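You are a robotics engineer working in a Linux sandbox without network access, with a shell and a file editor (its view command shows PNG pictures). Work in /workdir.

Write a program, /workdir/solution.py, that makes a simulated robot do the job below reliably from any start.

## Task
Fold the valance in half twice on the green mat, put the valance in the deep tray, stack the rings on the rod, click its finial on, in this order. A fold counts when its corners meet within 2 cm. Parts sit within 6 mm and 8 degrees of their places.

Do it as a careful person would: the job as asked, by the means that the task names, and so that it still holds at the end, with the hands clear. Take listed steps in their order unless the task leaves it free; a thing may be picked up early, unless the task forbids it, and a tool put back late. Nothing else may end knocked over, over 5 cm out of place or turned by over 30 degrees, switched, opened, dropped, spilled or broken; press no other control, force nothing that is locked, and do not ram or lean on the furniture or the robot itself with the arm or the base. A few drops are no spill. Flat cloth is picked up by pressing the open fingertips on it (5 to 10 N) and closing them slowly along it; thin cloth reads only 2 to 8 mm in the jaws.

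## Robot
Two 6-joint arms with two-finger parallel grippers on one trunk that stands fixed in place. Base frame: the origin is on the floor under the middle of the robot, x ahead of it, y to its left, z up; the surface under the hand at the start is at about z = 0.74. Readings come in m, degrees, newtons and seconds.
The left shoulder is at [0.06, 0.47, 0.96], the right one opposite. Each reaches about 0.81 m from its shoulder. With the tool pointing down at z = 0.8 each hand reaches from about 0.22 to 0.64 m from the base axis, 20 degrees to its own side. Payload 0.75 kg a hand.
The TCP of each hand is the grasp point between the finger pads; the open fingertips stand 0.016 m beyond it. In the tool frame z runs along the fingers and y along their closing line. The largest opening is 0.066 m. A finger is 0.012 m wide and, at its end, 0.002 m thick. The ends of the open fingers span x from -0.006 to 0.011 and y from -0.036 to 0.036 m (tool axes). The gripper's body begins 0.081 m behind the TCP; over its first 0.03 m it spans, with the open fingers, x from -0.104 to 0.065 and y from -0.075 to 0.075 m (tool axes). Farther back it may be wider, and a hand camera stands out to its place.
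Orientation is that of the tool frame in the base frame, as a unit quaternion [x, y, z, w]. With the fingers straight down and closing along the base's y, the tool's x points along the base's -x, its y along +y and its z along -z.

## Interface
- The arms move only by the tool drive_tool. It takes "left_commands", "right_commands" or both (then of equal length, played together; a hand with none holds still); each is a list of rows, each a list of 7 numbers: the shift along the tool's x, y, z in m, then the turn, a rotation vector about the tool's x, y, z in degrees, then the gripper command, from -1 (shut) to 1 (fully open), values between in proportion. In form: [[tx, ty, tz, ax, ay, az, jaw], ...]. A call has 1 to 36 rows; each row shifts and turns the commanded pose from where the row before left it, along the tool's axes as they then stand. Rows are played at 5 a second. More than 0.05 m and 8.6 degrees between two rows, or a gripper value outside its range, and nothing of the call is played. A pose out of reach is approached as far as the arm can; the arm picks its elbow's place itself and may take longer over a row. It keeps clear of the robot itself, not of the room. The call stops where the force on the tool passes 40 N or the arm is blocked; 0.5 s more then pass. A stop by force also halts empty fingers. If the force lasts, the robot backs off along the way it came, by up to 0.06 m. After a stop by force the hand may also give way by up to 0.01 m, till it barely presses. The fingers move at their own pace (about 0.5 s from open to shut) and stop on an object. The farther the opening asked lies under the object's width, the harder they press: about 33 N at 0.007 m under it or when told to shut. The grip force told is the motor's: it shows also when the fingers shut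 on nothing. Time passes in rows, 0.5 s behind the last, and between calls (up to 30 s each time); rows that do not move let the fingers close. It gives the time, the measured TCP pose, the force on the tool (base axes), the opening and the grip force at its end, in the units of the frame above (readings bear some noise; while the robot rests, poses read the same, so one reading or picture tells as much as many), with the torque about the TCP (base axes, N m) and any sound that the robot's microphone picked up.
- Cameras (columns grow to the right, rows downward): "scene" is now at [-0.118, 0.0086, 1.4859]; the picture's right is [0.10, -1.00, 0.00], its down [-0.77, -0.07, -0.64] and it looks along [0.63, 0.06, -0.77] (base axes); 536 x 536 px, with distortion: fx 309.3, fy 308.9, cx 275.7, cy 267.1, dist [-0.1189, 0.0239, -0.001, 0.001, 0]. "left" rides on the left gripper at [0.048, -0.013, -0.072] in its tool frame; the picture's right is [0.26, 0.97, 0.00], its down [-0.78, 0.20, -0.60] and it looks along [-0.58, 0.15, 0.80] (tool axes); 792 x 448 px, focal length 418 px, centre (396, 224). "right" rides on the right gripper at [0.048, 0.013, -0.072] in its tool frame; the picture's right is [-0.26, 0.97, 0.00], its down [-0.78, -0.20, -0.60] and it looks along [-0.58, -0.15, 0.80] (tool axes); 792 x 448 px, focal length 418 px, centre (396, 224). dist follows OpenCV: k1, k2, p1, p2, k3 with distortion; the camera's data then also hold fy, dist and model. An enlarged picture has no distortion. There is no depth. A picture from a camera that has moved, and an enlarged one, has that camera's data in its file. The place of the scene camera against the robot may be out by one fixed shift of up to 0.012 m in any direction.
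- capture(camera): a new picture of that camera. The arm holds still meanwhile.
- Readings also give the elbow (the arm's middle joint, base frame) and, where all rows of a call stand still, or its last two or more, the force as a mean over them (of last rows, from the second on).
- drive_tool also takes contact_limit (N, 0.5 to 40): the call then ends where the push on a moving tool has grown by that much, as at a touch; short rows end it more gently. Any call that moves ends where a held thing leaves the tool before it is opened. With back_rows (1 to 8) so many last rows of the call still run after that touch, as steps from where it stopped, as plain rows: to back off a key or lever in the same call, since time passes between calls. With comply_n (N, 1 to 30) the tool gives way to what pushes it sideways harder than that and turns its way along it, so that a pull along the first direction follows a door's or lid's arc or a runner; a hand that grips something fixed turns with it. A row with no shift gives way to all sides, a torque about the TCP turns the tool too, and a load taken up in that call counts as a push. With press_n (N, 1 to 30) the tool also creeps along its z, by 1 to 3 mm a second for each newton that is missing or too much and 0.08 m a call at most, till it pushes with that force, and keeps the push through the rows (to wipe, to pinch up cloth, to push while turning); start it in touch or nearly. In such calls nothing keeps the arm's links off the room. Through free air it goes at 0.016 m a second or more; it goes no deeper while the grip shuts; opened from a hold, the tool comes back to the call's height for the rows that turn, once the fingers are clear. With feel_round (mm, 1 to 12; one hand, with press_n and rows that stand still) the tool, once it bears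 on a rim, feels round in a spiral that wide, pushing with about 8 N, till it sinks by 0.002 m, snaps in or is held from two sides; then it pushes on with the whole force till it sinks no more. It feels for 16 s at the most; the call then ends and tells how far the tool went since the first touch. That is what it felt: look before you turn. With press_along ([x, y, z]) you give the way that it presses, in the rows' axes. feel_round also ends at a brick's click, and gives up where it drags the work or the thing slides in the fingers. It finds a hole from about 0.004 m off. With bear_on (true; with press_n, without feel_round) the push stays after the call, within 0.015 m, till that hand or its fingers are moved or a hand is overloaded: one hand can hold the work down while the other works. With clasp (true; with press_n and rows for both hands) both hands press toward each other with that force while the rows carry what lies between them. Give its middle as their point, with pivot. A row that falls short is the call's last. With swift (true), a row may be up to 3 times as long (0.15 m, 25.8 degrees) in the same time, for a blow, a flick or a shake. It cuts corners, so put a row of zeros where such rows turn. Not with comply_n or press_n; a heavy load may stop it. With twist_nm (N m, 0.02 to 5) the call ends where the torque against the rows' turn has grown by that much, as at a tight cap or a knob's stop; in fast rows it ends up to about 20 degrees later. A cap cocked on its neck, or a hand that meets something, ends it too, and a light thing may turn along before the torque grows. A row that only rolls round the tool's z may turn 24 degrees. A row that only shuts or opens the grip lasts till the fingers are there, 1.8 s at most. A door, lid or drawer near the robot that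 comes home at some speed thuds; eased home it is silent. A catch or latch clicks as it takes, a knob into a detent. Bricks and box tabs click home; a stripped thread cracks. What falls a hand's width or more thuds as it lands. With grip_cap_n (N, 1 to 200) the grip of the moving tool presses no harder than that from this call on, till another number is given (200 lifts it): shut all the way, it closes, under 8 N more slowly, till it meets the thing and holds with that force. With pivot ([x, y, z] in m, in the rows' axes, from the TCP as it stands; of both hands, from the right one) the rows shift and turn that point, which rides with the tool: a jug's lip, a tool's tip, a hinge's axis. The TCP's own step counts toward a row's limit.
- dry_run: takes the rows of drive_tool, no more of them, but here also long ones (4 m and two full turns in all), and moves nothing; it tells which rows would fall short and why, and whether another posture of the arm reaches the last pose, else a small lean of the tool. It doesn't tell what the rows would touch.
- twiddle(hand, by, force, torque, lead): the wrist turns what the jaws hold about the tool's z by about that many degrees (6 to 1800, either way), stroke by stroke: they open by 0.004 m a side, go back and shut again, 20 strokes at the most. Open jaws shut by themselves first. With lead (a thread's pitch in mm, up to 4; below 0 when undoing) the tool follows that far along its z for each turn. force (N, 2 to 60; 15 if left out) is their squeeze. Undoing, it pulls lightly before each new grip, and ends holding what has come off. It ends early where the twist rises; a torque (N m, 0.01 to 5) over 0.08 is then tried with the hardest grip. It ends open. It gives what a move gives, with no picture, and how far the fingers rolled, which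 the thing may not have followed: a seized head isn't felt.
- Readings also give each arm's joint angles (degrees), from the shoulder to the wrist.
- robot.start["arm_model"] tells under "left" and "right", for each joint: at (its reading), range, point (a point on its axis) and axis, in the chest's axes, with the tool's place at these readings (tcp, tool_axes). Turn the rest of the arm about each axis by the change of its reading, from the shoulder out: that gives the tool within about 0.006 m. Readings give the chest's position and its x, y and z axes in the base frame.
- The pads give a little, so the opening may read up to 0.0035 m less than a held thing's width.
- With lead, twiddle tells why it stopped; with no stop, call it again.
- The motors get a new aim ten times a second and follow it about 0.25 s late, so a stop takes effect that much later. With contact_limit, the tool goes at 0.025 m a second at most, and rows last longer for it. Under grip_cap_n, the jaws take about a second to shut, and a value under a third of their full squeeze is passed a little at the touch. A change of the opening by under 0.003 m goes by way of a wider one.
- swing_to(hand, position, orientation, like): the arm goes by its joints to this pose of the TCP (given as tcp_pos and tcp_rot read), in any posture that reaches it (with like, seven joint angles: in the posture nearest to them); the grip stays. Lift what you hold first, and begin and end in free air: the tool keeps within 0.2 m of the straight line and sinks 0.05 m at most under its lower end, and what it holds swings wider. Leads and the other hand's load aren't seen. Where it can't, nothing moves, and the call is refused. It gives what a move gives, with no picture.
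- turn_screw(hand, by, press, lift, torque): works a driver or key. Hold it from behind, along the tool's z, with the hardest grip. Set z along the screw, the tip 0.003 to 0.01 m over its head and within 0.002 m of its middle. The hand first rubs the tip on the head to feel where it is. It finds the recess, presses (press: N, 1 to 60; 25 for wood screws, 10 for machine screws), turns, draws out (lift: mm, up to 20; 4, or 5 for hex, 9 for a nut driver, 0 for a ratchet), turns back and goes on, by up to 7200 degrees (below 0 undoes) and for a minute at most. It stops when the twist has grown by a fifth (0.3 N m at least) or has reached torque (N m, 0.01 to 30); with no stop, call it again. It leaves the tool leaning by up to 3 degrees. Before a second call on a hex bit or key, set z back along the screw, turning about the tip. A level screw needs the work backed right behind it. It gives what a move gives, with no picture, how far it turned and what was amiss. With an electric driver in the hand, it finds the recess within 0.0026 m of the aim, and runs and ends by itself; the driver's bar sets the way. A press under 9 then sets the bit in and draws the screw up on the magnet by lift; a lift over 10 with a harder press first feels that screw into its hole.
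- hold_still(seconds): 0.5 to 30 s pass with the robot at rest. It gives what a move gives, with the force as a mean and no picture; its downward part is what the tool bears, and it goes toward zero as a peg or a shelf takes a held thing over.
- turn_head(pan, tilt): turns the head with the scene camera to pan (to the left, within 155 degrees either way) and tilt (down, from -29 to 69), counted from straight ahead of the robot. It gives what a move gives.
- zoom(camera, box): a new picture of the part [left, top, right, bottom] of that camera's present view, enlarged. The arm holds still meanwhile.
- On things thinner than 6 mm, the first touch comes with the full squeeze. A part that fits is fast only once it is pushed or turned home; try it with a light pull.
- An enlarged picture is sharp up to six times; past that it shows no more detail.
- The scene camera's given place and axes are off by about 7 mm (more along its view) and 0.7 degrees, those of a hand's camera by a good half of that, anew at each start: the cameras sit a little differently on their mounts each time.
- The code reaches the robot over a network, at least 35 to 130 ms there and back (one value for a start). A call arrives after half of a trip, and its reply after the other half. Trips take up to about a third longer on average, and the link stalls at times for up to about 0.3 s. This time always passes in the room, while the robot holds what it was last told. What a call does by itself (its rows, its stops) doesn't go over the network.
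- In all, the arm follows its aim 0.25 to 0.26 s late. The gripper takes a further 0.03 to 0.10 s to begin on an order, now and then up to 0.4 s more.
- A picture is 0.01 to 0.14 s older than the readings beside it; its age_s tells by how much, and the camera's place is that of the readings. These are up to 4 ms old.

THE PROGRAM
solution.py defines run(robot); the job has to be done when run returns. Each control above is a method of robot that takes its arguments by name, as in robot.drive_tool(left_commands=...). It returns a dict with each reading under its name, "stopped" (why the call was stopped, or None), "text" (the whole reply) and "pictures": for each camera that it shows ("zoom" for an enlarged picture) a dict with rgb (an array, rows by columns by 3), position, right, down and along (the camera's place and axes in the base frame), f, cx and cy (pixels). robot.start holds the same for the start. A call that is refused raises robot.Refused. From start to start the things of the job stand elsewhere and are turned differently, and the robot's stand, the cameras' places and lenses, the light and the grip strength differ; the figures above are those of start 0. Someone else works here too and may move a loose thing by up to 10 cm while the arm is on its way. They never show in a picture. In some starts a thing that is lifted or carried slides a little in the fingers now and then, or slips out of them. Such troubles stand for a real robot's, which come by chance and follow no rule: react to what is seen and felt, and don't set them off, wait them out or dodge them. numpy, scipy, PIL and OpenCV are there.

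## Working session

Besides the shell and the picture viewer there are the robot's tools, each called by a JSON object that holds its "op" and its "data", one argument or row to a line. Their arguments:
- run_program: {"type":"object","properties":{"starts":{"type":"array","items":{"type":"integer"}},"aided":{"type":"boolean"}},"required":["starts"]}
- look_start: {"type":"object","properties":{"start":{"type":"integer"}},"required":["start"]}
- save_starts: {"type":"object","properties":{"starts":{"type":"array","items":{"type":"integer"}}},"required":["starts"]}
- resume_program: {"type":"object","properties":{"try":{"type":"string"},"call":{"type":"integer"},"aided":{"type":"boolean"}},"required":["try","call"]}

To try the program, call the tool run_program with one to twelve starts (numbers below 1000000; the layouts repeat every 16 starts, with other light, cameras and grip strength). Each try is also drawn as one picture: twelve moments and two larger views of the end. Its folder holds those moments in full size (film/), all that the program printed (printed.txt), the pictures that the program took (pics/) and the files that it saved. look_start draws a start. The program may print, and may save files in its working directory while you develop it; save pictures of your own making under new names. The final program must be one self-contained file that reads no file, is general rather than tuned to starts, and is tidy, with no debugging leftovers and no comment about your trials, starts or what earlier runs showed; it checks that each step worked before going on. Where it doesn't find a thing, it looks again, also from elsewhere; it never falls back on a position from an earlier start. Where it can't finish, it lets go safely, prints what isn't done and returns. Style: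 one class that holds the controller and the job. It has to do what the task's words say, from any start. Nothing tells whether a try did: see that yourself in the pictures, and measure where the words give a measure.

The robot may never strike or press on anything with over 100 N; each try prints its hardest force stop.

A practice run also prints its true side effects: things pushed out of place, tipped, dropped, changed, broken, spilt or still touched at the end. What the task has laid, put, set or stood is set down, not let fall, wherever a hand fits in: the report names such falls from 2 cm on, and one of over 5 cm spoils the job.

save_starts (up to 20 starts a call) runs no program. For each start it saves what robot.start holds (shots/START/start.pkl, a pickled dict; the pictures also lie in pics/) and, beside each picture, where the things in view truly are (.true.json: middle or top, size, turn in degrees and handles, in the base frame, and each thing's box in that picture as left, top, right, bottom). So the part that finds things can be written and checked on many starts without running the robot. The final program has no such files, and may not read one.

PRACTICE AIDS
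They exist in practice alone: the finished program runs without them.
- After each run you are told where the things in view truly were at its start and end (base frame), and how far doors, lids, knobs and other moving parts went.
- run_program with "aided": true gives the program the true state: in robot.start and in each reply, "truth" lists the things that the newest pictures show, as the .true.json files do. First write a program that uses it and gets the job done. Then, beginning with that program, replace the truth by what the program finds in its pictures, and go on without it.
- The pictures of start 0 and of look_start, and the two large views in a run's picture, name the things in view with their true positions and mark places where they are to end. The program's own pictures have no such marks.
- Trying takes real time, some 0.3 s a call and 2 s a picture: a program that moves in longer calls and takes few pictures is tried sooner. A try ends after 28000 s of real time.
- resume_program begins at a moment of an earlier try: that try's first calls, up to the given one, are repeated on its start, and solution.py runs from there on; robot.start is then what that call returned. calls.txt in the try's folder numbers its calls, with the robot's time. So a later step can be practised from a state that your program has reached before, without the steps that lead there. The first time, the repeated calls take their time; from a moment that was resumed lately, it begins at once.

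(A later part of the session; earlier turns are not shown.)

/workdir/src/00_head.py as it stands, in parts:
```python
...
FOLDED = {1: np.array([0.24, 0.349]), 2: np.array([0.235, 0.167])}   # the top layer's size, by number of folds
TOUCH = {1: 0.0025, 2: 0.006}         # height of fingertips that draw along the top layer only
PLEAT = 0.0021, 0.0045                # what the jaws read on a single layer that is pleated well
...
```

```bash
cd /workdir; ls | head -60; ls -d *140* */*140* 2>/dev/null | head; cat seq.py; cat dev.py | head -120
```

```text
__pycache__
base.py
build.py
cloth.py
cloth2.py
cloth3.py
dev.py
e1.py
e10.py
e11.py
e12.py
e13.py
e14.py
e15.py
e16.py
e17.py
e18.py
e19.py
e2.py
e20.py
e21.py
e22.py
e23.py
e24.py
e25.py
e26.py
e27.py
e28.py
e29.py
e3.py
e30.py
e31.py
e32.py
e33.py
e34.py
e35.py
e36.py
e37.py
e38.py
e39.py
e4.py
e40.py
e41.py
e42.py
e43.py
e44.py
e45.py
e46.py
e47.py
e48.py
e49.py
e5.py
e50.py
e51.py
e52.py
e53.py
e54.py
e55.py
e56.py
e57.py
runs/140_start440
runs/140_start469
runs/140_start470
runs/140_start472
runs/140_start476
runs/140_start482
import glob,sys,re,ast,numpy as np
for run in sum((sorted(glob.glob(f'/workdir/runs/{a}*'),key=lambda r:int(r.split('start')[-1])) for a in sys.argv[1:]),[]):
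    L=open(run+'/log.txt').read().split('\n'); out=[run.split('/')[-1].replace('start','')]; last=None; fin={}
    for l in L:
        if l.startswith('variant'): out.append(re.sub(r"[{}' ]|0\.0+(?=[1-9])",'',l[8:]))
        if l.startswith('scooped'): out.append('sc'+'/'.join(re.findall(r'\], \S+, (\S+),',l)))
        if l.startswith('bare'): out.append('b%.0f'%(1000*float(l[5:])))
        if l.startswith(('FAILED','DONE','SLIP')): out.append(l)
        m=re.match(r'TRUTH (\w+) (\[\[.*\]\]) top (\S+) open (\S+) gaps (.*)',l)
        if m and m[1] in('open','f1','f2','in'):
            c=np.array(ast.literal_eval(m[2])); g=ast.literal_eval(m[5])
            if m[1]!=last: out.append('| '+m[1]); last=m[1]
            out.append(m[4] if m[1]=='open' else max(g[:2]) if m[1]=='f1' else f"{max(g)}{['AB','CD','AC','AD','BC','BD'][int(np.argmax(g))]}")
    p=open(run+'/printed.txt').read()
    if 'Traceback' in p: out.append(p.strip().split('\n')[-1])
    if 'OUT OF REACH' in p: out.append('OOR')
    print(*out)

# ---- development harness
import pickle, time, os
np.set_printoptions(precision=1, suppress=True, linewidth=200)
class Spy:
    def __init__(s, r, n=0): s.r=r; s.n=n; s.start=r.start; s.Refused=r.Refused; s.last=r.start
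    def __getattr__(s, k):
        f=getattr(s.r,k)
        def g(**kw):
            s.n+=1; s.last=f(**kw); return s.last
        return g
class Dev(Job):
    verbose=False
    def play(self, steps, **o):
        ok=super().play(steps, **o)
        if self.verbose or not ok:
            for h in steps:
                w=self.where(h); g=[p for p,_ in steps[h] if p is not None]; g=g[-1] if g else w
                self.note(f"{'' if ok else 'STOP '}#{self.robot.n} t={self.state['t']:.0f} {h[0]} n={len(steps[h])} at",(w[:3,3]-[0,0,MAT_Z])*1000,'err',(w-g)[:3,3]*1000,np.degrees(self.turn_of(w[:3,:3]@g[:3,:3].T)),'F',self.state[h+'_contact_force'],f"gap {self.state[h+'_finger_gap']*1000:.1f} {self.state[h+'_grasp_force']}",o or '',self.state['stopped'] or '')
        extra=[l for l in self.state['text'].split('\n') if not l.startswith(('t:','left_','right_','chest','head pan','left joints allow','right joints allow','stops so far','stopped in'))]
        if extra: self.note('    TEXT',extra)
        if 'out of reach' in self.state['text']: print('OUT OF REACH',self.robot.n)
        return ok
    def checkpoint(self,name):
        d={k:v for k,v in self.__dict__.items() if k not in('robot',)}
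        d['_n']=self.robot.n
        name+='' if not os.path.exists(f'ck_{name}.pkl') else f'_{self.robot.n}'
        pickle.dump(d,open(f'ck_{name}.pkl','wb')); self.note('CHECKPOINT',name,'call',self.robot.n,'t',self.state['t'])
    @classmethod
    def restore(cls,robot,path):
        d=pickle.load(open(path,'rb')); j=cls.__new__(cls); j.robot=Spy(robot,d.pop('_n')); j.__dict__.update(d); return j
    def resync(self):
        self.state=self.robot.start
        for h in HANDS:
            self.command[h]=self.reading(h); self.goal[h]=self.where(h); self.gap[h]=self.state[h+'_finger_gap']; self.adrift.add(h); self.anchor(h)
    def truth(self,name='valance'):
        return [t for t in self.robot.last.get('truth',[]) if t['name']==name]
    def off(self):
        return np.r_[(self.phase-[0.002,0.0275]+0.025)%0.05-0.025,0]
    def tc(self,label=''):
        t=self.truth()
        if not t: return None
        c=np.array(t[0]['own_corners'])+self.off(); d=lambda a,b:round(np.linalg.norm(c[a]-c[b])*1000)
        self.note('TRUTH',label,((c-[0,0,MAT_Z])*1000).round().astype(int).tolist(),'top',t[0]['top_z'],'open',t[0].get('lies_open'),'gaps',[d(*p) for p in((0,1),(2,3),(0,2),(0,3),(1,2),(1,3))])
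        return c
    def keep(self,name,v):
        cv2.imwrite(f's{self.shots:02d}_{name}.png',np.clip(v['rgb'],0,255).astype(np.uint8)[...,::-1]); pickle.dump((v,self.robot.last.get('truth'),self.off()),open(f's{self.shots:02d}_{name}.pkl','wb'))
    def snap(self,name,centre=(0.45,0.05),size=0.7,hands=()):
        self.shots=getattr(self,'shots',0)+1
        if size: self.keep(name,self.scene_view(self.at(centre,0),size)); self.tc(name)
        for h in hands: self.keep(name+'_'+h[0],self.hand_view(h,learn=False))
    def scene_view(self,*a):
        self.lastview=super().scene_view(*a); return self.lastview
    def see_cloth(self,centre,size,height=0.003):
        o=super().see_cloth(centre,size,height); self.shots=getattr(self,'shots',0)+1
        pickle.dump((self.lastview,self.robot.last.get('truth'),self.off()),open(f's{self.shots:02d}_cloth.pkl','wb'))
        m=(o.min(0)+o.max(0))/2; S=(o.max(0)-o.min(0)).max()+0.06; px=S/500
        rgb,pl=self.top_view(self.lastview,m,S,height,px); im=np.clip(rgb,0,255).astype(np.uint8)[...,::-1].copy()
        P=lambda p:np.int32(np.round((pl[0,0]-p[...,:2])[...,::-1]/px))
        for p in P(o[::6]): im[p[1],p[0]]=(0,255,255)
        t=self.truth(); lo=t[0]['lies_open'] if t else 0; k=self.count_folds(o)
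        c=self.tc('in' if height>0.005 else {None:'open',0:'open',1:'f1',2:'f2'}[k])
        for i,p in enumerate([] if c is None else c): cv2.circle(im,tuple(P(p)),3,[(0,0,255),(255,0,255),(255,128,0),(0,128,255)][i],-1)
        cv2.imwrite(f's{self.shots:02d}_cloth.png',im); self.note('corners',(self.corners(o)*1000).round().tolist())
        return o
    def report(self):
        for h in HANDS:
            e=self.errors[h]; self.note(h,len(self.sightings[h]),h in self.tip_pixels,np.degrees(e[:6]),e[6:9]*1e3,np.degrees(e[9:11]),e[11:13]*1e3,e[13:16]*1e3,np.degrees(e[16:]))
        self.note('phase',self.phase*1000,'scene',self.head['pose'][:3,:3]@self.scene_error[:3,3]*1000,np.degrees(self.turn_of(self.scene_error[:3,:3])))
    def st(self,l,hands=HANDS):
        self.note(l,f"#{self.robot.n} t={self.state['t']:.0f}",[(h[0],((self.where(h)[:3,3]-[0,0,MAT_Z])*1000).round().tolist(),self.state[h+'_contact_force'][2],round(self.state[h+'_finger_gap']*1000,1),self.state[h+'_grasp_force']) for h in hands])
    def dbg(self,kind,view,hand,held,foot,rod):
        T=lambda n:[np.array(t['centre'])+self.off() for t in self.truth(n)]
        tr=T('curtain ring' if kind=='ring' else 'ball finial'); 
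        self.note('aim',kind,'moved in hand',((foot-(hand@held)[:3,3])*1000),'gap',round(self.state['left_finger_gap']*1000,1),end=' ')
        if tr:
            t=max(tr,key=lambda p:p[2]); self.note('err',(foot-t+[0,0,0.005 if kind=='ring' else 0.0155])*1000,'tilt',max(self.truth('curtain ring' if kind=='ring' else 'ball finial'),key=lambda t:t['centre'][2])['tilt'],end=' ')
        if rod is not None and T('curtain ring rod'): self.note('rod err',(rod-T('curtain ring rod')[0][:2])*1000,end=' ')
        self.note('')
    def dbh(self,kind,view,place):
        f=self.locate(view,kind,place,0.02,self.floor_at(place))
        tr=[np.array(t['centre'])+self.off() for t in self.truth('curtain ring' if kind=='ring' else 'ball finial')]
        if f and tr: self.note('hover',kind,round(f[0][0],2),min((f[0][1]-t[:2] for t in tr),key=np.linalg.norm)*1000)
    def note(self,*a,**k):
        print(*a,**k,file=open('log.txt','a'))
P={}
def variant(*options):
    import fcntl
    with open('/workdir/v/variant.txt','r+') as f:
        fcntl.flock(f,fcntl.LOCK_EX); k=int(f.read()); f.seek(0); f.write(str(k+1))
    print('variant',options[k%len(options)],file=open('log.txt','a')); return options[k%len(options)]
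```

```bash
cd /workdir; cat > t21.py <<'E'
import glob,re,ast,sys,numpy as np
rows=[]
for run in sorted(glob.glob('runs/1[0-4]*')):
    n=int(run.split('/')[1][:3])
    if n<105: continue
    try: L=open(run+'/log.txt').read().split('\n')
    except: continue
    pins=None
    for l in L:
        if l.startswith('bare'): pins=[]
        elif l.startswith('pinched') and pins is not None:
            pins.append(' '.join(h+g for h,g in re.findall(r"\('(\w)', \[[^\]]*\], \S+, (\S+),",l)))
        elif l.startswith('TRUTH') and pins:
            m=re.match(r'TRUTH (\w+) (\[\[.*\]\]) top (\S+) open (\S+) gaps (.*)',l)
            c=np.array(ast.literal_eval(m[2]))
            rows.append((run[5:].replace('start',''),pins,(c[2]-c[0])[:2].tolist(),(c[1]-c[0])[:2].tolist(),(c[3]-c[0])[:2].tolist())); pins=None
for r in rows: print(r[0],'|'.join(r[1]),'C-A',r[2],'B-A',r[3],'D-A',r[4])
E
python3 t21.py | tr -d "'" | sed 's/, /,/g'
```

```text
109_436 r2.6 l2.3 C-A [-3,3] B-A [2,-3] D-A [0,-14]
109_438 r2.4 l4.8 C-A [-7,12] B-A [8,8] D-A [9,9]
109_439 r2.7 l2.3 C-A [4,13] B-A [7,5] D-A [18,8]
109_440 r1.9 l2.2 C-A [-12,-6] B-A [-2,-12] D-A [-6,-22]
109_441 r2.6 l3.8 C-A [4,12] B-A [9,4] D-A [14,10]
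109_442 r1.9 l2.4 C-A [10,13] B-A [1,11] D-A [11,26]
109_443 r2.5 l2.3 C-A [5,9] B-A [7,4] D-A [17,7]
109_444 r2.4 l3.2 C-A [-8,-8] B-A [-2,-14] D-A [-8,-26]
109_445 r2.5 l2.2 C-A [1,12] B-A [4,6] D-A [17,10]
109_446 r2.5 l2.4 C-A [1,9] B-A [7,5] D-A [11,5]
109_447 r2.7 l4.8 C-A [-16,11] B-A [-13,3] D-A [1,12]
111_442 r2.4 l2.9 C-A [-3,10] B-A [5,2] D-A [7,6]
112_444 r2.4 l3.2 C-A [25,236] B-A [7,7] D-A [27,226]
113_440 r2.5 l2.2 C-A [12,271] B-A [2,12] D-A [15,259]
115_440 r2.5 l2.2|r2.5 C-A [1,10] B-A [3,4] D-A [11,4]
116_442 r2.4 l6.0|r2.4 C-A [7,6] B-A [6,2] D-A [9,3]
117_444 r2.4 l3.2 C-A [12,10] B-A [16,8] D-A [23,8]
119_460 r2.4 l2.2 C-A [0,10] B-A [2,4] D-A [13,7]
119_461 r1.8 l2.3|r2.6 C-A [4,10] B-A [5,4] D-A [13,7]
119_462 r2.4 l3.0 C-A [2,11] B-A [9,5] D-A [6,-1]
119_463 r2.4 l2.2 C-A [3,11] B-A [5,4] D-A [15,6]
119_464 r2.5 l2.3 C-A [4,7] B-A [9,4] D-A [15,2]
119_465 r2.5 l2.2 C-A [1,12] B-A [2,4] D-A [12,8]
119_466 r2.5 l2.3 C-A [3,8] B-A [3,2] D-A [14,4]
119_467 r2.5 l2.2 C-A [4,10] B-A [4,3] D-A [15,5]
119_468 r2.5 l2.2 C-A [3,9] B-A [3,3] D-A [17,5]
119_469 r2.3 l2.3 C-A [-4,-5] B-A [1,-10] D-A [-3,-23]
119_470 r2.5 l2.2 C-A [3,9] B-A [5,5] D-A [16,8]
119_471 r2.8 l2.1 C-A [1,8] B-A [5,3] D-A [15,5]
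122_461 r2.6 l2.3 C-A [-10,19] B-A [3,13] D-A [8,18]
122_462 r1.8 l5.4|r2.4 C-A [-18,9] B-A [-7,2] D-A [-1,6]
122_465 r2.5 l5.6 C-A [-3,-3] B-A [3,-8] D-A [-7,-22]
122_467 r2.5 l5.0 C-A [-8,-10] B-A [-11,-12] D-A [-4,-24]
122_469 r2.3 l6.6 C-A [-30,-2] B-A [-8,-9] D-A [-23,-21]
122_470 r2.5 l2.2 C-A [-4,8] B-A [0,4] D-A [12,6]
123_447 r2.4 l2.4 C-A [5,9] B-A [9,3] D-A [15,5]
124_438 r2.4 l2.0 C-A [4,10] B-A [9,5] D-A [19,8]
125_426 r2.4 l2.4 C-A [4,3] B-A [6,1] D-A [10,0]
126_467 r2.5 l2.3 C-A [5,11] B-A [9,6] D-A [16,6]
127_462 r2.4 l2.4 C-A [5,9] B-A [10,5] D-A [13,5]
128_469 r2.3 l2.3 C-A [-6,-8] B-A [-1,-12] D-A [-7,-26]
129_416 r2.5 l2.2 C-A [1,5] B-A [5,0] D-A [10,-3]
129_426 r2.4 l2.4 C-A [1,1] B-A [9,-3] D-A [3,-15]
129_438 r2.4 l2.0 C-A [3,5] B-A [7,2] D-A [16,5]
129_440 r2.5 l2.2 C-A [5,20] B-A [8,15] D-A [14,16]
129_442 r10.3 l4.3|r1.4 C-A [6,8] B-A [10,4] D-A [14,4]
129_444 r2.4 l2.4 C-A [2,12] B-A [9,6] D-A [14,8]
129_447 r2.7 l2.4 C-A [3,9] B-A [8,5] D-A [16,7]
129_461 r1.8 l2.3|r2.6 C-A [1,8] B-A [7,5] D-A [15,8]
129_462 r2.4 l2.4 C-A [1,8] B-A [8,4] D-A [11,6]
129_465 r2.5 l2.5 C-A [4,11] B-A [7,4] D-A [16,7]
129_467 r2.5 l2.3 C-A [3,14] B-A [8,8] D-A [15,10]
129_469 r2.3 l2.3 C-A [-13,-10] B-A [-9,-12] D-A [-7,-25]
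139_440 r2.5 l2.2 C-A [-4,-9] B-A [0,-11] D-A [-7,-27]
139_472 r2.5 l2.4 C-A [-6,-6] B-A [-2,-10] D-A [-7,-24]
139_473 r2.5 l2.2 C-A [4,13] B-A [10,6] D-A [17,10]
139_476 r2.5 l2.3 C-A [-6,-9] B-A [-2,-13] D-A [-4,-25]
139_477 r2.6 l2.3 C-A [2,10] B-A [9,9] D-A [16,7]
139_479 r2.5 l2.3 C-A [6,7] B-A [10,4] D-A [16,4]
139_483 r2.4 l2.4 C-A [2,11] B-A [6,5] D-A [13,8]
140_440 r2.5 l2.5 C-A [5,15] B-A [8,10] D-A [15,11]
140_469 r2.3 l0.0|l2.0 C-A [-57,-8] B-A [-33,-12] D-A [-46,-28]
140_472 r2.5 l2.3 C-A [3,10] B-A [5,2] D-A [9,-1]
140_476 r2.5 l2.3 C-A [4,11] B-A [8,6] D-A [13,7]
140_482 r2.5 l2.5 C-A [-2,1] B-A [4,-2] D-A [1,-12]
```

```bash
cd /workdir; grep -n -A12 '^bare' runs/140_start469/log.txt | cut -c1-260; cat mont.py; ls runs/140_start469 runs/140_start469/film; grep -n -A6 '^bare' runs/122_start469/log.txt | cut -c1-260
```

```text
34:bare 0.012
35-pinched #89 t=140 [('r', [265.0, 42.0, 2.0], 3.2, 2.3, 9.5), ('l', [487.0, 28.0, 2.0], 5.4, 0.0, 21.6)]
36-pinched #96 t=150 [('l', [486.0, 24.0, 2.0], 6.9, 2.0, 8.4)]
37-TRUTH f2 [[305, 190, 1], [272, 178, 3], [248, 182, 1], [259, 162, 9]] top 0.773 open 0.27 gaps [35, 24, 58, 54, 24, 21]
38-corners [[269.0, 5.0], [508.0, 38.0], [485.0, 211.0], [246.0, 181.0]]
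39-CHECKPOINT folds2 call 104 t 169.0
40-TRUTH f2 [[305, 190, 1], [272, 178, 3], [248, 182, 1], [259, 162, 9]] top 0.773 open 0.27 gaps [35, 24, 58, 54, 24, 21]
41-corners [[270.0, 5.0], [506.0, 37.0], [484.0, 212.0], [246.0, 180.0]]
42-top 2 [10.1 19.4] [ 1.4 -1.1] [ 0.5 -0.9] [23.6  0.9  6. ] False 0
43-TRUTH f2 [[306, 190, 1], [272, 178, 3], [248, 182, 1], [259, 163, 9]] top 0.773 open 0.27 gaps [36, 23, 59, 55, 24, 21]
44-corners [[270.0, 6.0], [506.0, 36.0], [485.0, 211.0], [246.0, 180.0]]
45-top 2 [10.  18.4] [ 2.2 -0.9] [ 1.3 -0.8] [22.3  0.9  6. ] False 0
46-TRUTH f2 [[306, 190, 1], [272, 178, 3], [248, 182, 1], [259, 163, 9]] top 0.773 open 0.27 gaps [36, 23, 59, 55, 24, 21]
import cv2,glob,sys,numpy as np
fs=[]
for a in sys.argv[2:]:
    run,_,sl=a.partition(':')
    g=sorted(glob.glob(f'runs/{run}/s*_cloth.png'))
    fs+=[g[int(i)] for i in sl.split(',')] if sl else g
S=int(sys.argv[1]); n=max(1,1600//S)
ims=[cv2.resize(cv2.imread(f),(S,S)) for f in fs]
while len(ims)%n: ims.append(np.zeros_like(ims[0]))
cv2.imwrite('v/t.png',np.vstack([np.hstack(ims[i:i+n]) for i in range(0,len(ims),n)]))
runs/140_start469:
calls.txt
ck_calibrate.pkl
ck_choose_lane.pkl
ck_click_finial.pkl
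ck_dressed1.pkl
ck_dressed2.pkl
ck_fold_valance.pkl
ck_folds0.pkl
ck_folds1.pkl
ck_folds2.pkl
ck_foldsNone.pkl
ck_put_in_tray.pkl
ck_stack_rings.pkl
film
film.png
log.txt
pics
printed.txt
s01_cloth.pkl
s01_cloth.png
s02_cloth.pkl
s02_cloth.png
s03_cloth.pkl
s03_cloth.png
s04_cloth.pkl
s04_cloth.png
s05_cloth.pkl
s05_cloth.png
s06_cloth.pkl
s06_cloth.png
s07_cloth.pkl
s07_cloth.png
s08_cloth.pkl
s08_cloth.png
s09_cloth.pkl
s09_cloth.png
s10_cloth.pkl
s10_cloth.png
s11_cloth.pkl
s11_cloth.png
s12_cloth.pkl
s12_cloth.png
s13_cloth.pkl
s13_cloth.png
s14_cloth.pkl
s14_cloth.png
s15_cloth.pkl
s15_cloth.png
solution.py

runs/140_start469/film:
00_0s.png
01_17s.png
02_28s.png
03_53s.png
04_70s.png
05_89s.png
06_101s.png
07_121s.png
08_148s.png
09_179s.png
10_201s.png
11_227s.png
32:bare 0.009
33-pinched #83 t=123 [('r', [264.0, 52.0, 1.0], 3.6, 2.3, 10.0), ('l', [494.0, 27.0, 3.0], 5.9, 6.6, 8.9)]
34-TRUTH f2 [[296, 189, 1], [288, 180, 3], [266, 187, 1], [273, 168, 7]] top 0.766 open 0.26 gaps [12, 21, 30, 32, 23, 20]
35-corners [[267.0, 9.0], [502.0, 3.0], [506.0, 190.0], [265.0, 186.0]]
36-CHECKPOINT folds2 call 91 t 142.3
37-TRUTH f2 [[296, 189, 1], [288, 180, 3], [266, 187, 1], [273, 168, 7]] top 0.766 open 0.26 gaps [12, 21, 30, 32, 23, 20]
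38-corners [[268.0, 10.0], [502.0, 4.0], [506.0, 189.0], [265.0, 186.0]]
```

```bash
cd /workdir; python3 mont.py 400 140_start469:4,5,6,7 122_start469:2,3,4,5; sed -n 1,34p runs/140_start469/log.txt | cut -c1-200
```

```text
variant 0.0005
CHECKPOINT calibrate call 20 t 17.1
lane 0.035 0.25
CHECKPOINT choose_lane call 22 t 17.1
TRUTH open [[388, -6, 2], [340, -229, 5], [434, 43, 14], [562, 260, 2]] top 0.766 open 0.6 gaps [228, 252, 68, 318, 288, 537]
corners [[341.0, -232.0], [630.0, 13.0], [559.0, 259.0], [270.0, 44.0]]
CHECKPOINT foldsNone call 23 t 17.1
STOP #27 t=27 l n=6 at [463.    6.8   2.9] err [0. 0. 0.] [0. 0. 0.] F [-0.3, -0.9, 1.0] gap 3.1 0.4  stopped in row 6 (right hand): the held thing left the tool; the commanded pose is now the measure
STOP #27 t=27 r n=6 at [ 363.2 -197.4    1.5] err [0. 0. 0.] [0. 0. 0.] F [-0.3, 0.3, 4.6] gap 3.5 1.0  stopped in row 6 (right hand): the held thing left the tool; the commanded pose is now the measu
pinched #29 t=30 [('l', [463.0, 7.0, 3.0], 1.7, 2.3, 9.6), ('r', [363.0, -197.0, 2.0], 2.7, 2.7, 9.7)]
TRUTH open [[268, -132, 1], [743, -131, 4], [678, 200, 3], [289, 215, 4]] top 0.767 open 0.92 gaps [475, 389, 528, 348, 337, 571]
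corners [[266.0, -132.0], [742.0, -131.0], [727.0, 199.0], [288.0, 215.0]]
CHECKPOINT folds0 call 40 t 52.7
pinched #45 t=63 [('l', [526.0, 196.0, 1.0], 4.3, 2.7, 8.9), ('r', [507.0, -121.0, 2.0], 4.2, 2.3, 9.5)]
TRUTH f1 [[272, -152, 3], [274, -141, 1], [273, 213, 1], [271, 197, 4]] top 0.753 open 0.51 gaps [11, 16, 365, 349, 354, 338]
corners [[271.0, -153.0], [516.0, -146.0], [514.0, 216.0], [271.0, 211.0]]
CHECKPOINT folds1 call 53 t 80.2
TRUTH f1 [[272, -152, 3], [274, -141, 1], [273, 213, 1], [271, 197, 4]] top 0.753 open 0.51 gaps [11, 16, 365, 349, 354, 338]
corners [[272.0, -153.0], [516.0, -146.0], [514.0, 216.0], [271.0, 211.0]]
top 1 [ 1. 14.] [ 2.2 -0. ] [ 2.3 -1. ] [15.5  1.   0.5] False 0
pin #57 t=86 [('r', [270.0, -6.0, 4.0], 3.6, 0.0, 0.1)]
TRUTH f1 [[271, -149, 3], [274, -140, 1], [275, 215, 1], [275, 202, 4]] top 0.754 open 0.52 gaps [10, 13, 364, 351, 355, 342]
corners [[271.0, -150.0], [515.0, -147.0], [513.0, 215.0], [273.0, 212.0]]
top 1 [3. 9.] [ 1.2 -0. ] [ 1.3 -1. ] [10.7  1.   0.5] False 0
pin #67 t=102 [('r', [270.0, -6.0, 4.0], 4.1, 0.0, 0.0)]
TRUTH f1 [[271, -148, 3], [274, -139, 1], [276, 215, 1], [275, 203, 4]] top 0.754 open 0.52 gaps [10, 12, 363, 351, 354, 342]
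corners [[270.0, -150.0], [514.0, -146.0], [514.0, 215.0], [273.0, 213.0]]
top 1 [4. 9.] [ 2.2 -1. ] [ 1.2 -1. ] [11.  1. -1.] False 1
pin #77 t=117 [('r', [271.0, -6.0, 4.0], 6.3, 0.0, 0.6)]
TRUTH f1 [[270, -147, 3], [273, -138, 1], [276, 216, 1], [276, 204, 4]] top 0.754 open 0.52 gaps [10, 12, 363, 351, 354, 342]
corners [[270.0, -148.0], [514.0, -146.0], [514.0, 215.0], [274.0, 213.0]]
top 1 [5. 9.] [2.1 1. ] [ 2.2 -1. ] [11.   2.  -2.5] False 2
CHECKPOINT dressed1 call 84 t 126.8
bare 0.012
```

View /workdir/v/t.png

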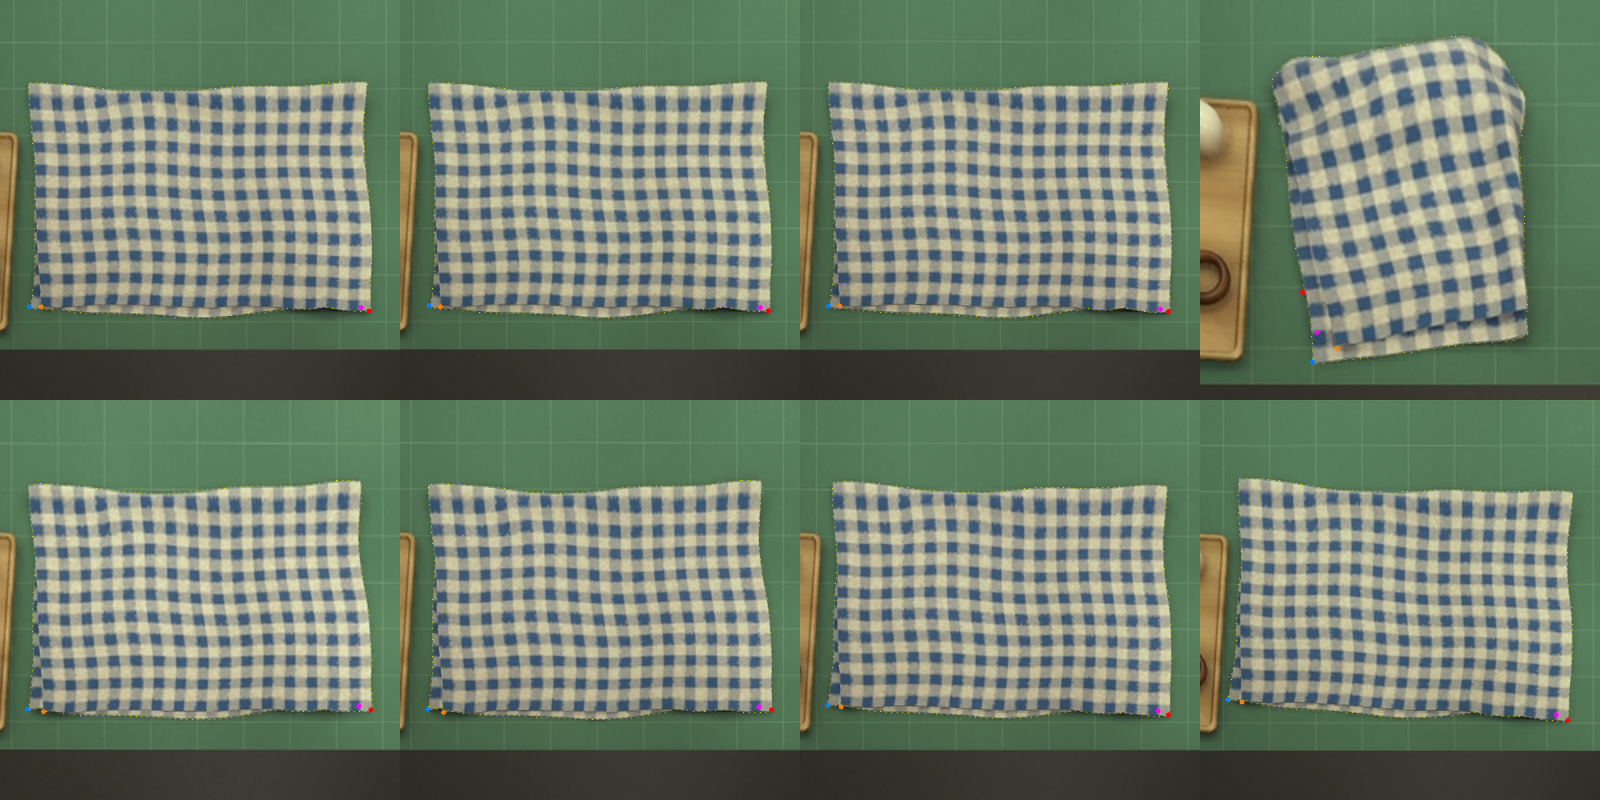

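```bash
cd /workdir; cat > t22.py <<'E'
import glob,re,ast,sys,numpy as np
for run in sorted(glob.glob('runs/1[0-4]*')):
    n=int(run.split('/')[1][:3])
    if n<100: continue
    try: L=open(run+'/log.txt').read().split('\n')
    except: continue
    out=[];near='';prev=None
    for i,l in enumerate(L):
        if l.startswith('lane'): near=l.split()[2][:5]
        if l.startswith('CHECKPOINT folds'):
            k=l.split()[1][5:]
            j=max(j for j in range(i) if L[j].startswith('corners')) if any(x.startswith('corners') for x in L[:i]) else None
            if j is None: continue
            c=np.array(ast.literal_eval(L[j][8:])).astype(int)
            t=re.match(r'TRUTH (\w+) (\[\[.*\]\]) top (\S+) open (\S+) gaps (.*)',L[j-1])
            if k=='0': out.append(f'flat[{c[0,0]},{c[3,0]}|{c[1,0]},{c[2,0]}]')
            elif k=='1' and t: out.append('f1:%d'%max(ast.literal_eval(t[5])[:2]))
            elif k=='None' and out: out.append('mess')
    if out: print(run[5:].replace('start',''),near,*out)
E
python3 t22.py | awk '{ if (NF>4) print; else {split($3,a,/[\[,|]/); printf "%s:%s/%d/%s ", $1,a[2],a[3]-a[2],$4} }'
```

```text
109_436:270/21/f1:18 109_438:262/26/f1:20 109_439:266/23/f1:17 109_440:264/25/f1:17 109_441:269/18/f1:15 109_442:283/0/f1:14 109_443:264/24/f1:19 109_444:271/11/f1:16 109_445:264/20/f1:17 109_446:265/11/f1:17 109_447:264/25/f1:16 117_444:/0/ 119_460:275/17/f1:16 119_461:271/14/f1:17 119_462:268/17/f1:19 119_463:269/16/f1:17 119_464:272/18/f1:18 119_465:271/13/f1:19 119_466:266/26/f1:17 119_467:278/10/f1:18 119_468:279/7/f1:18 119_469:267/24/f1:18 119_470:264/17/f1:19 119_471:263/11/f1:17 122_461:266/20/f1:17 122_462:264/21/f1:16 122_465:266/12/f1:18 122_467:276/16/f1:19 122_469:265/25/f1:18 122_470:258/25/f1:19 129_416:267/20/f1:16 129_426:270/16/f1:22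 129_438:267/16/f1:19 129_440:266/23/f1:18 129_442:274/9/f1:16 129_444:269/21/f1:17 129_447:270/20/f1:18 129_461:269/17/f1:18 129_462:266/12/f1:18 129_465:267/22/f1:16 129_467:268/17/f1:15 129_469:264/22/f1:17 139_440:272/18/f1:18 139_472:269/11/f1:16 139_473:264/14/f1:16 139_476:266/22/f1:16 139_477:266/18/f1:17 139_479:263/25/f1:19 139_481:257/48/ 139_483:261/24/f1:19 140_440:259/25/f1:23 140_469:266/22/f1:16 140_470:261/47/f1:50 140_472:264/17/f1:20 140_476:265/23/f1:18 140_482:266/19/f1:18 
```

```bash
cd /workdir; sed -i 's/^TOUCH = {1: 0.0025, 2: 0.006} /TOUCH = {1: 0.0015, 2: 0.006} /' src/00_head.py; grep -n '^TOUCH' src/00_head.py; python3 build.py; cp solution.py v/final_d.py; rm -rf v/src_d; cp -r src v/src_d; diff v/final_c.py v/final_d.py
```

```text
31:TOUCH = {1: 0.0015, 2: 0.006}         # height of fingertips that draw along the top layer only
unused methods []
unused constants []
missing set()
1455 lines; longest 137
31c31
< TOUCH = {1: 0.0025, 2: 0.006}         # height of fingertips that draw along the top layer only
---
> TOUCH = {1: 0.0015, 2: 0.006}         # height of fingertips that draw along the top layer only
33a34
> WIDE = 0.0165                         # lower corners this far apart are drawn together
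762a764
>         outline = outline[outline[:, 1] < self.corners(outline)[0, 1] + VALANCE[1] + 0.005]   # less a lower layer that shows on the left
970c972
<     def stroke(self, hand, point, closing, height, shift):
---
>     def stroke(self, hand, point, closing, height, shift, gap=0.012):
973c975
<         self.come_down({hand: pose}, 0.012)
---
>         self.come_down({hand: pose}, gap)
975,976c977,983
<         self.rise([hand])
<         self.park(hand)
---
>         self.rise(HANDS)
>         self.park(*HANDS)
> 
>     def pin(self, outline):
>         """Hold the double valance's lower layer down with the right hand, where it shows at the near edge."""
>         point, inward = self.along(outline, self.corners(outline)[3], 1, 0.22)
>         self.come_down({"right": self.downward(self.at(point + 0.004 * inward, 0.0005), self.yaw_of(self.left_of(inward)), 20)}, 0.001)
979,981c986,991
<         """Draw the top layer's corner toward the others by light strokes.  Gives the outline and how far the corners lie apart."""
<         touch, stalls, before = TOUCH[folds], 0, None
<         for strokes in range(8):
---
>         """Draw the upper corners toward the lowest by strokes.  Gives the outline and how far the corners lie apart.
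> 
>         A light stroke moves the top layer alone; a firm one moves the layer whose left edge shows beside it.
>         """
>         touch, stalls, firm, before = TOUCH[folds], 0, 0, None
>         for strokes in range(10):
985c995,1001
<             apart = max(loose, np.linalg.norm(nearest - leftmost))
---
>             spread, behind = np.linalg.norm(nearest - leftmost), leftmost[0] - nearest[0]
>             apart = max(loose, spread)
>             if folds == 2 and firm < 2 and strokes < 7 and spread > WIDE and behind > 0.008:
>                 self.stroke(hand, origin + (leftmost + (0.022, 0.005)) @ ways, ways[1], floor - 0.001,
>                             (-min(behind + 0.001, 0.014), 0.003) @ ways, gap=0.001)
>                 firm, before = firm + 1, None
>                 continue
992c1008
<                 done = np.linalg.norm(excess) < 0.0028 or (stalls > 1 and apart < 0.017)
---
>                 done = np.linalg.norm(excess) < 0.0015 or (stalls > 1 and apart < 0.017)
996,997c1012,1013
<                 done = loose < 0.015 + 0.0004 * strokes or length < 0.004
<             if done or strokes == 7:
---
>                 done = loose < 0.015 + 0.0004 * (strokes - firm) or length < 0.004
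>             if done or strokes - firm == 7:
999a1016,1017
>             if folds == 1:
>                 self.pin(outline)
```

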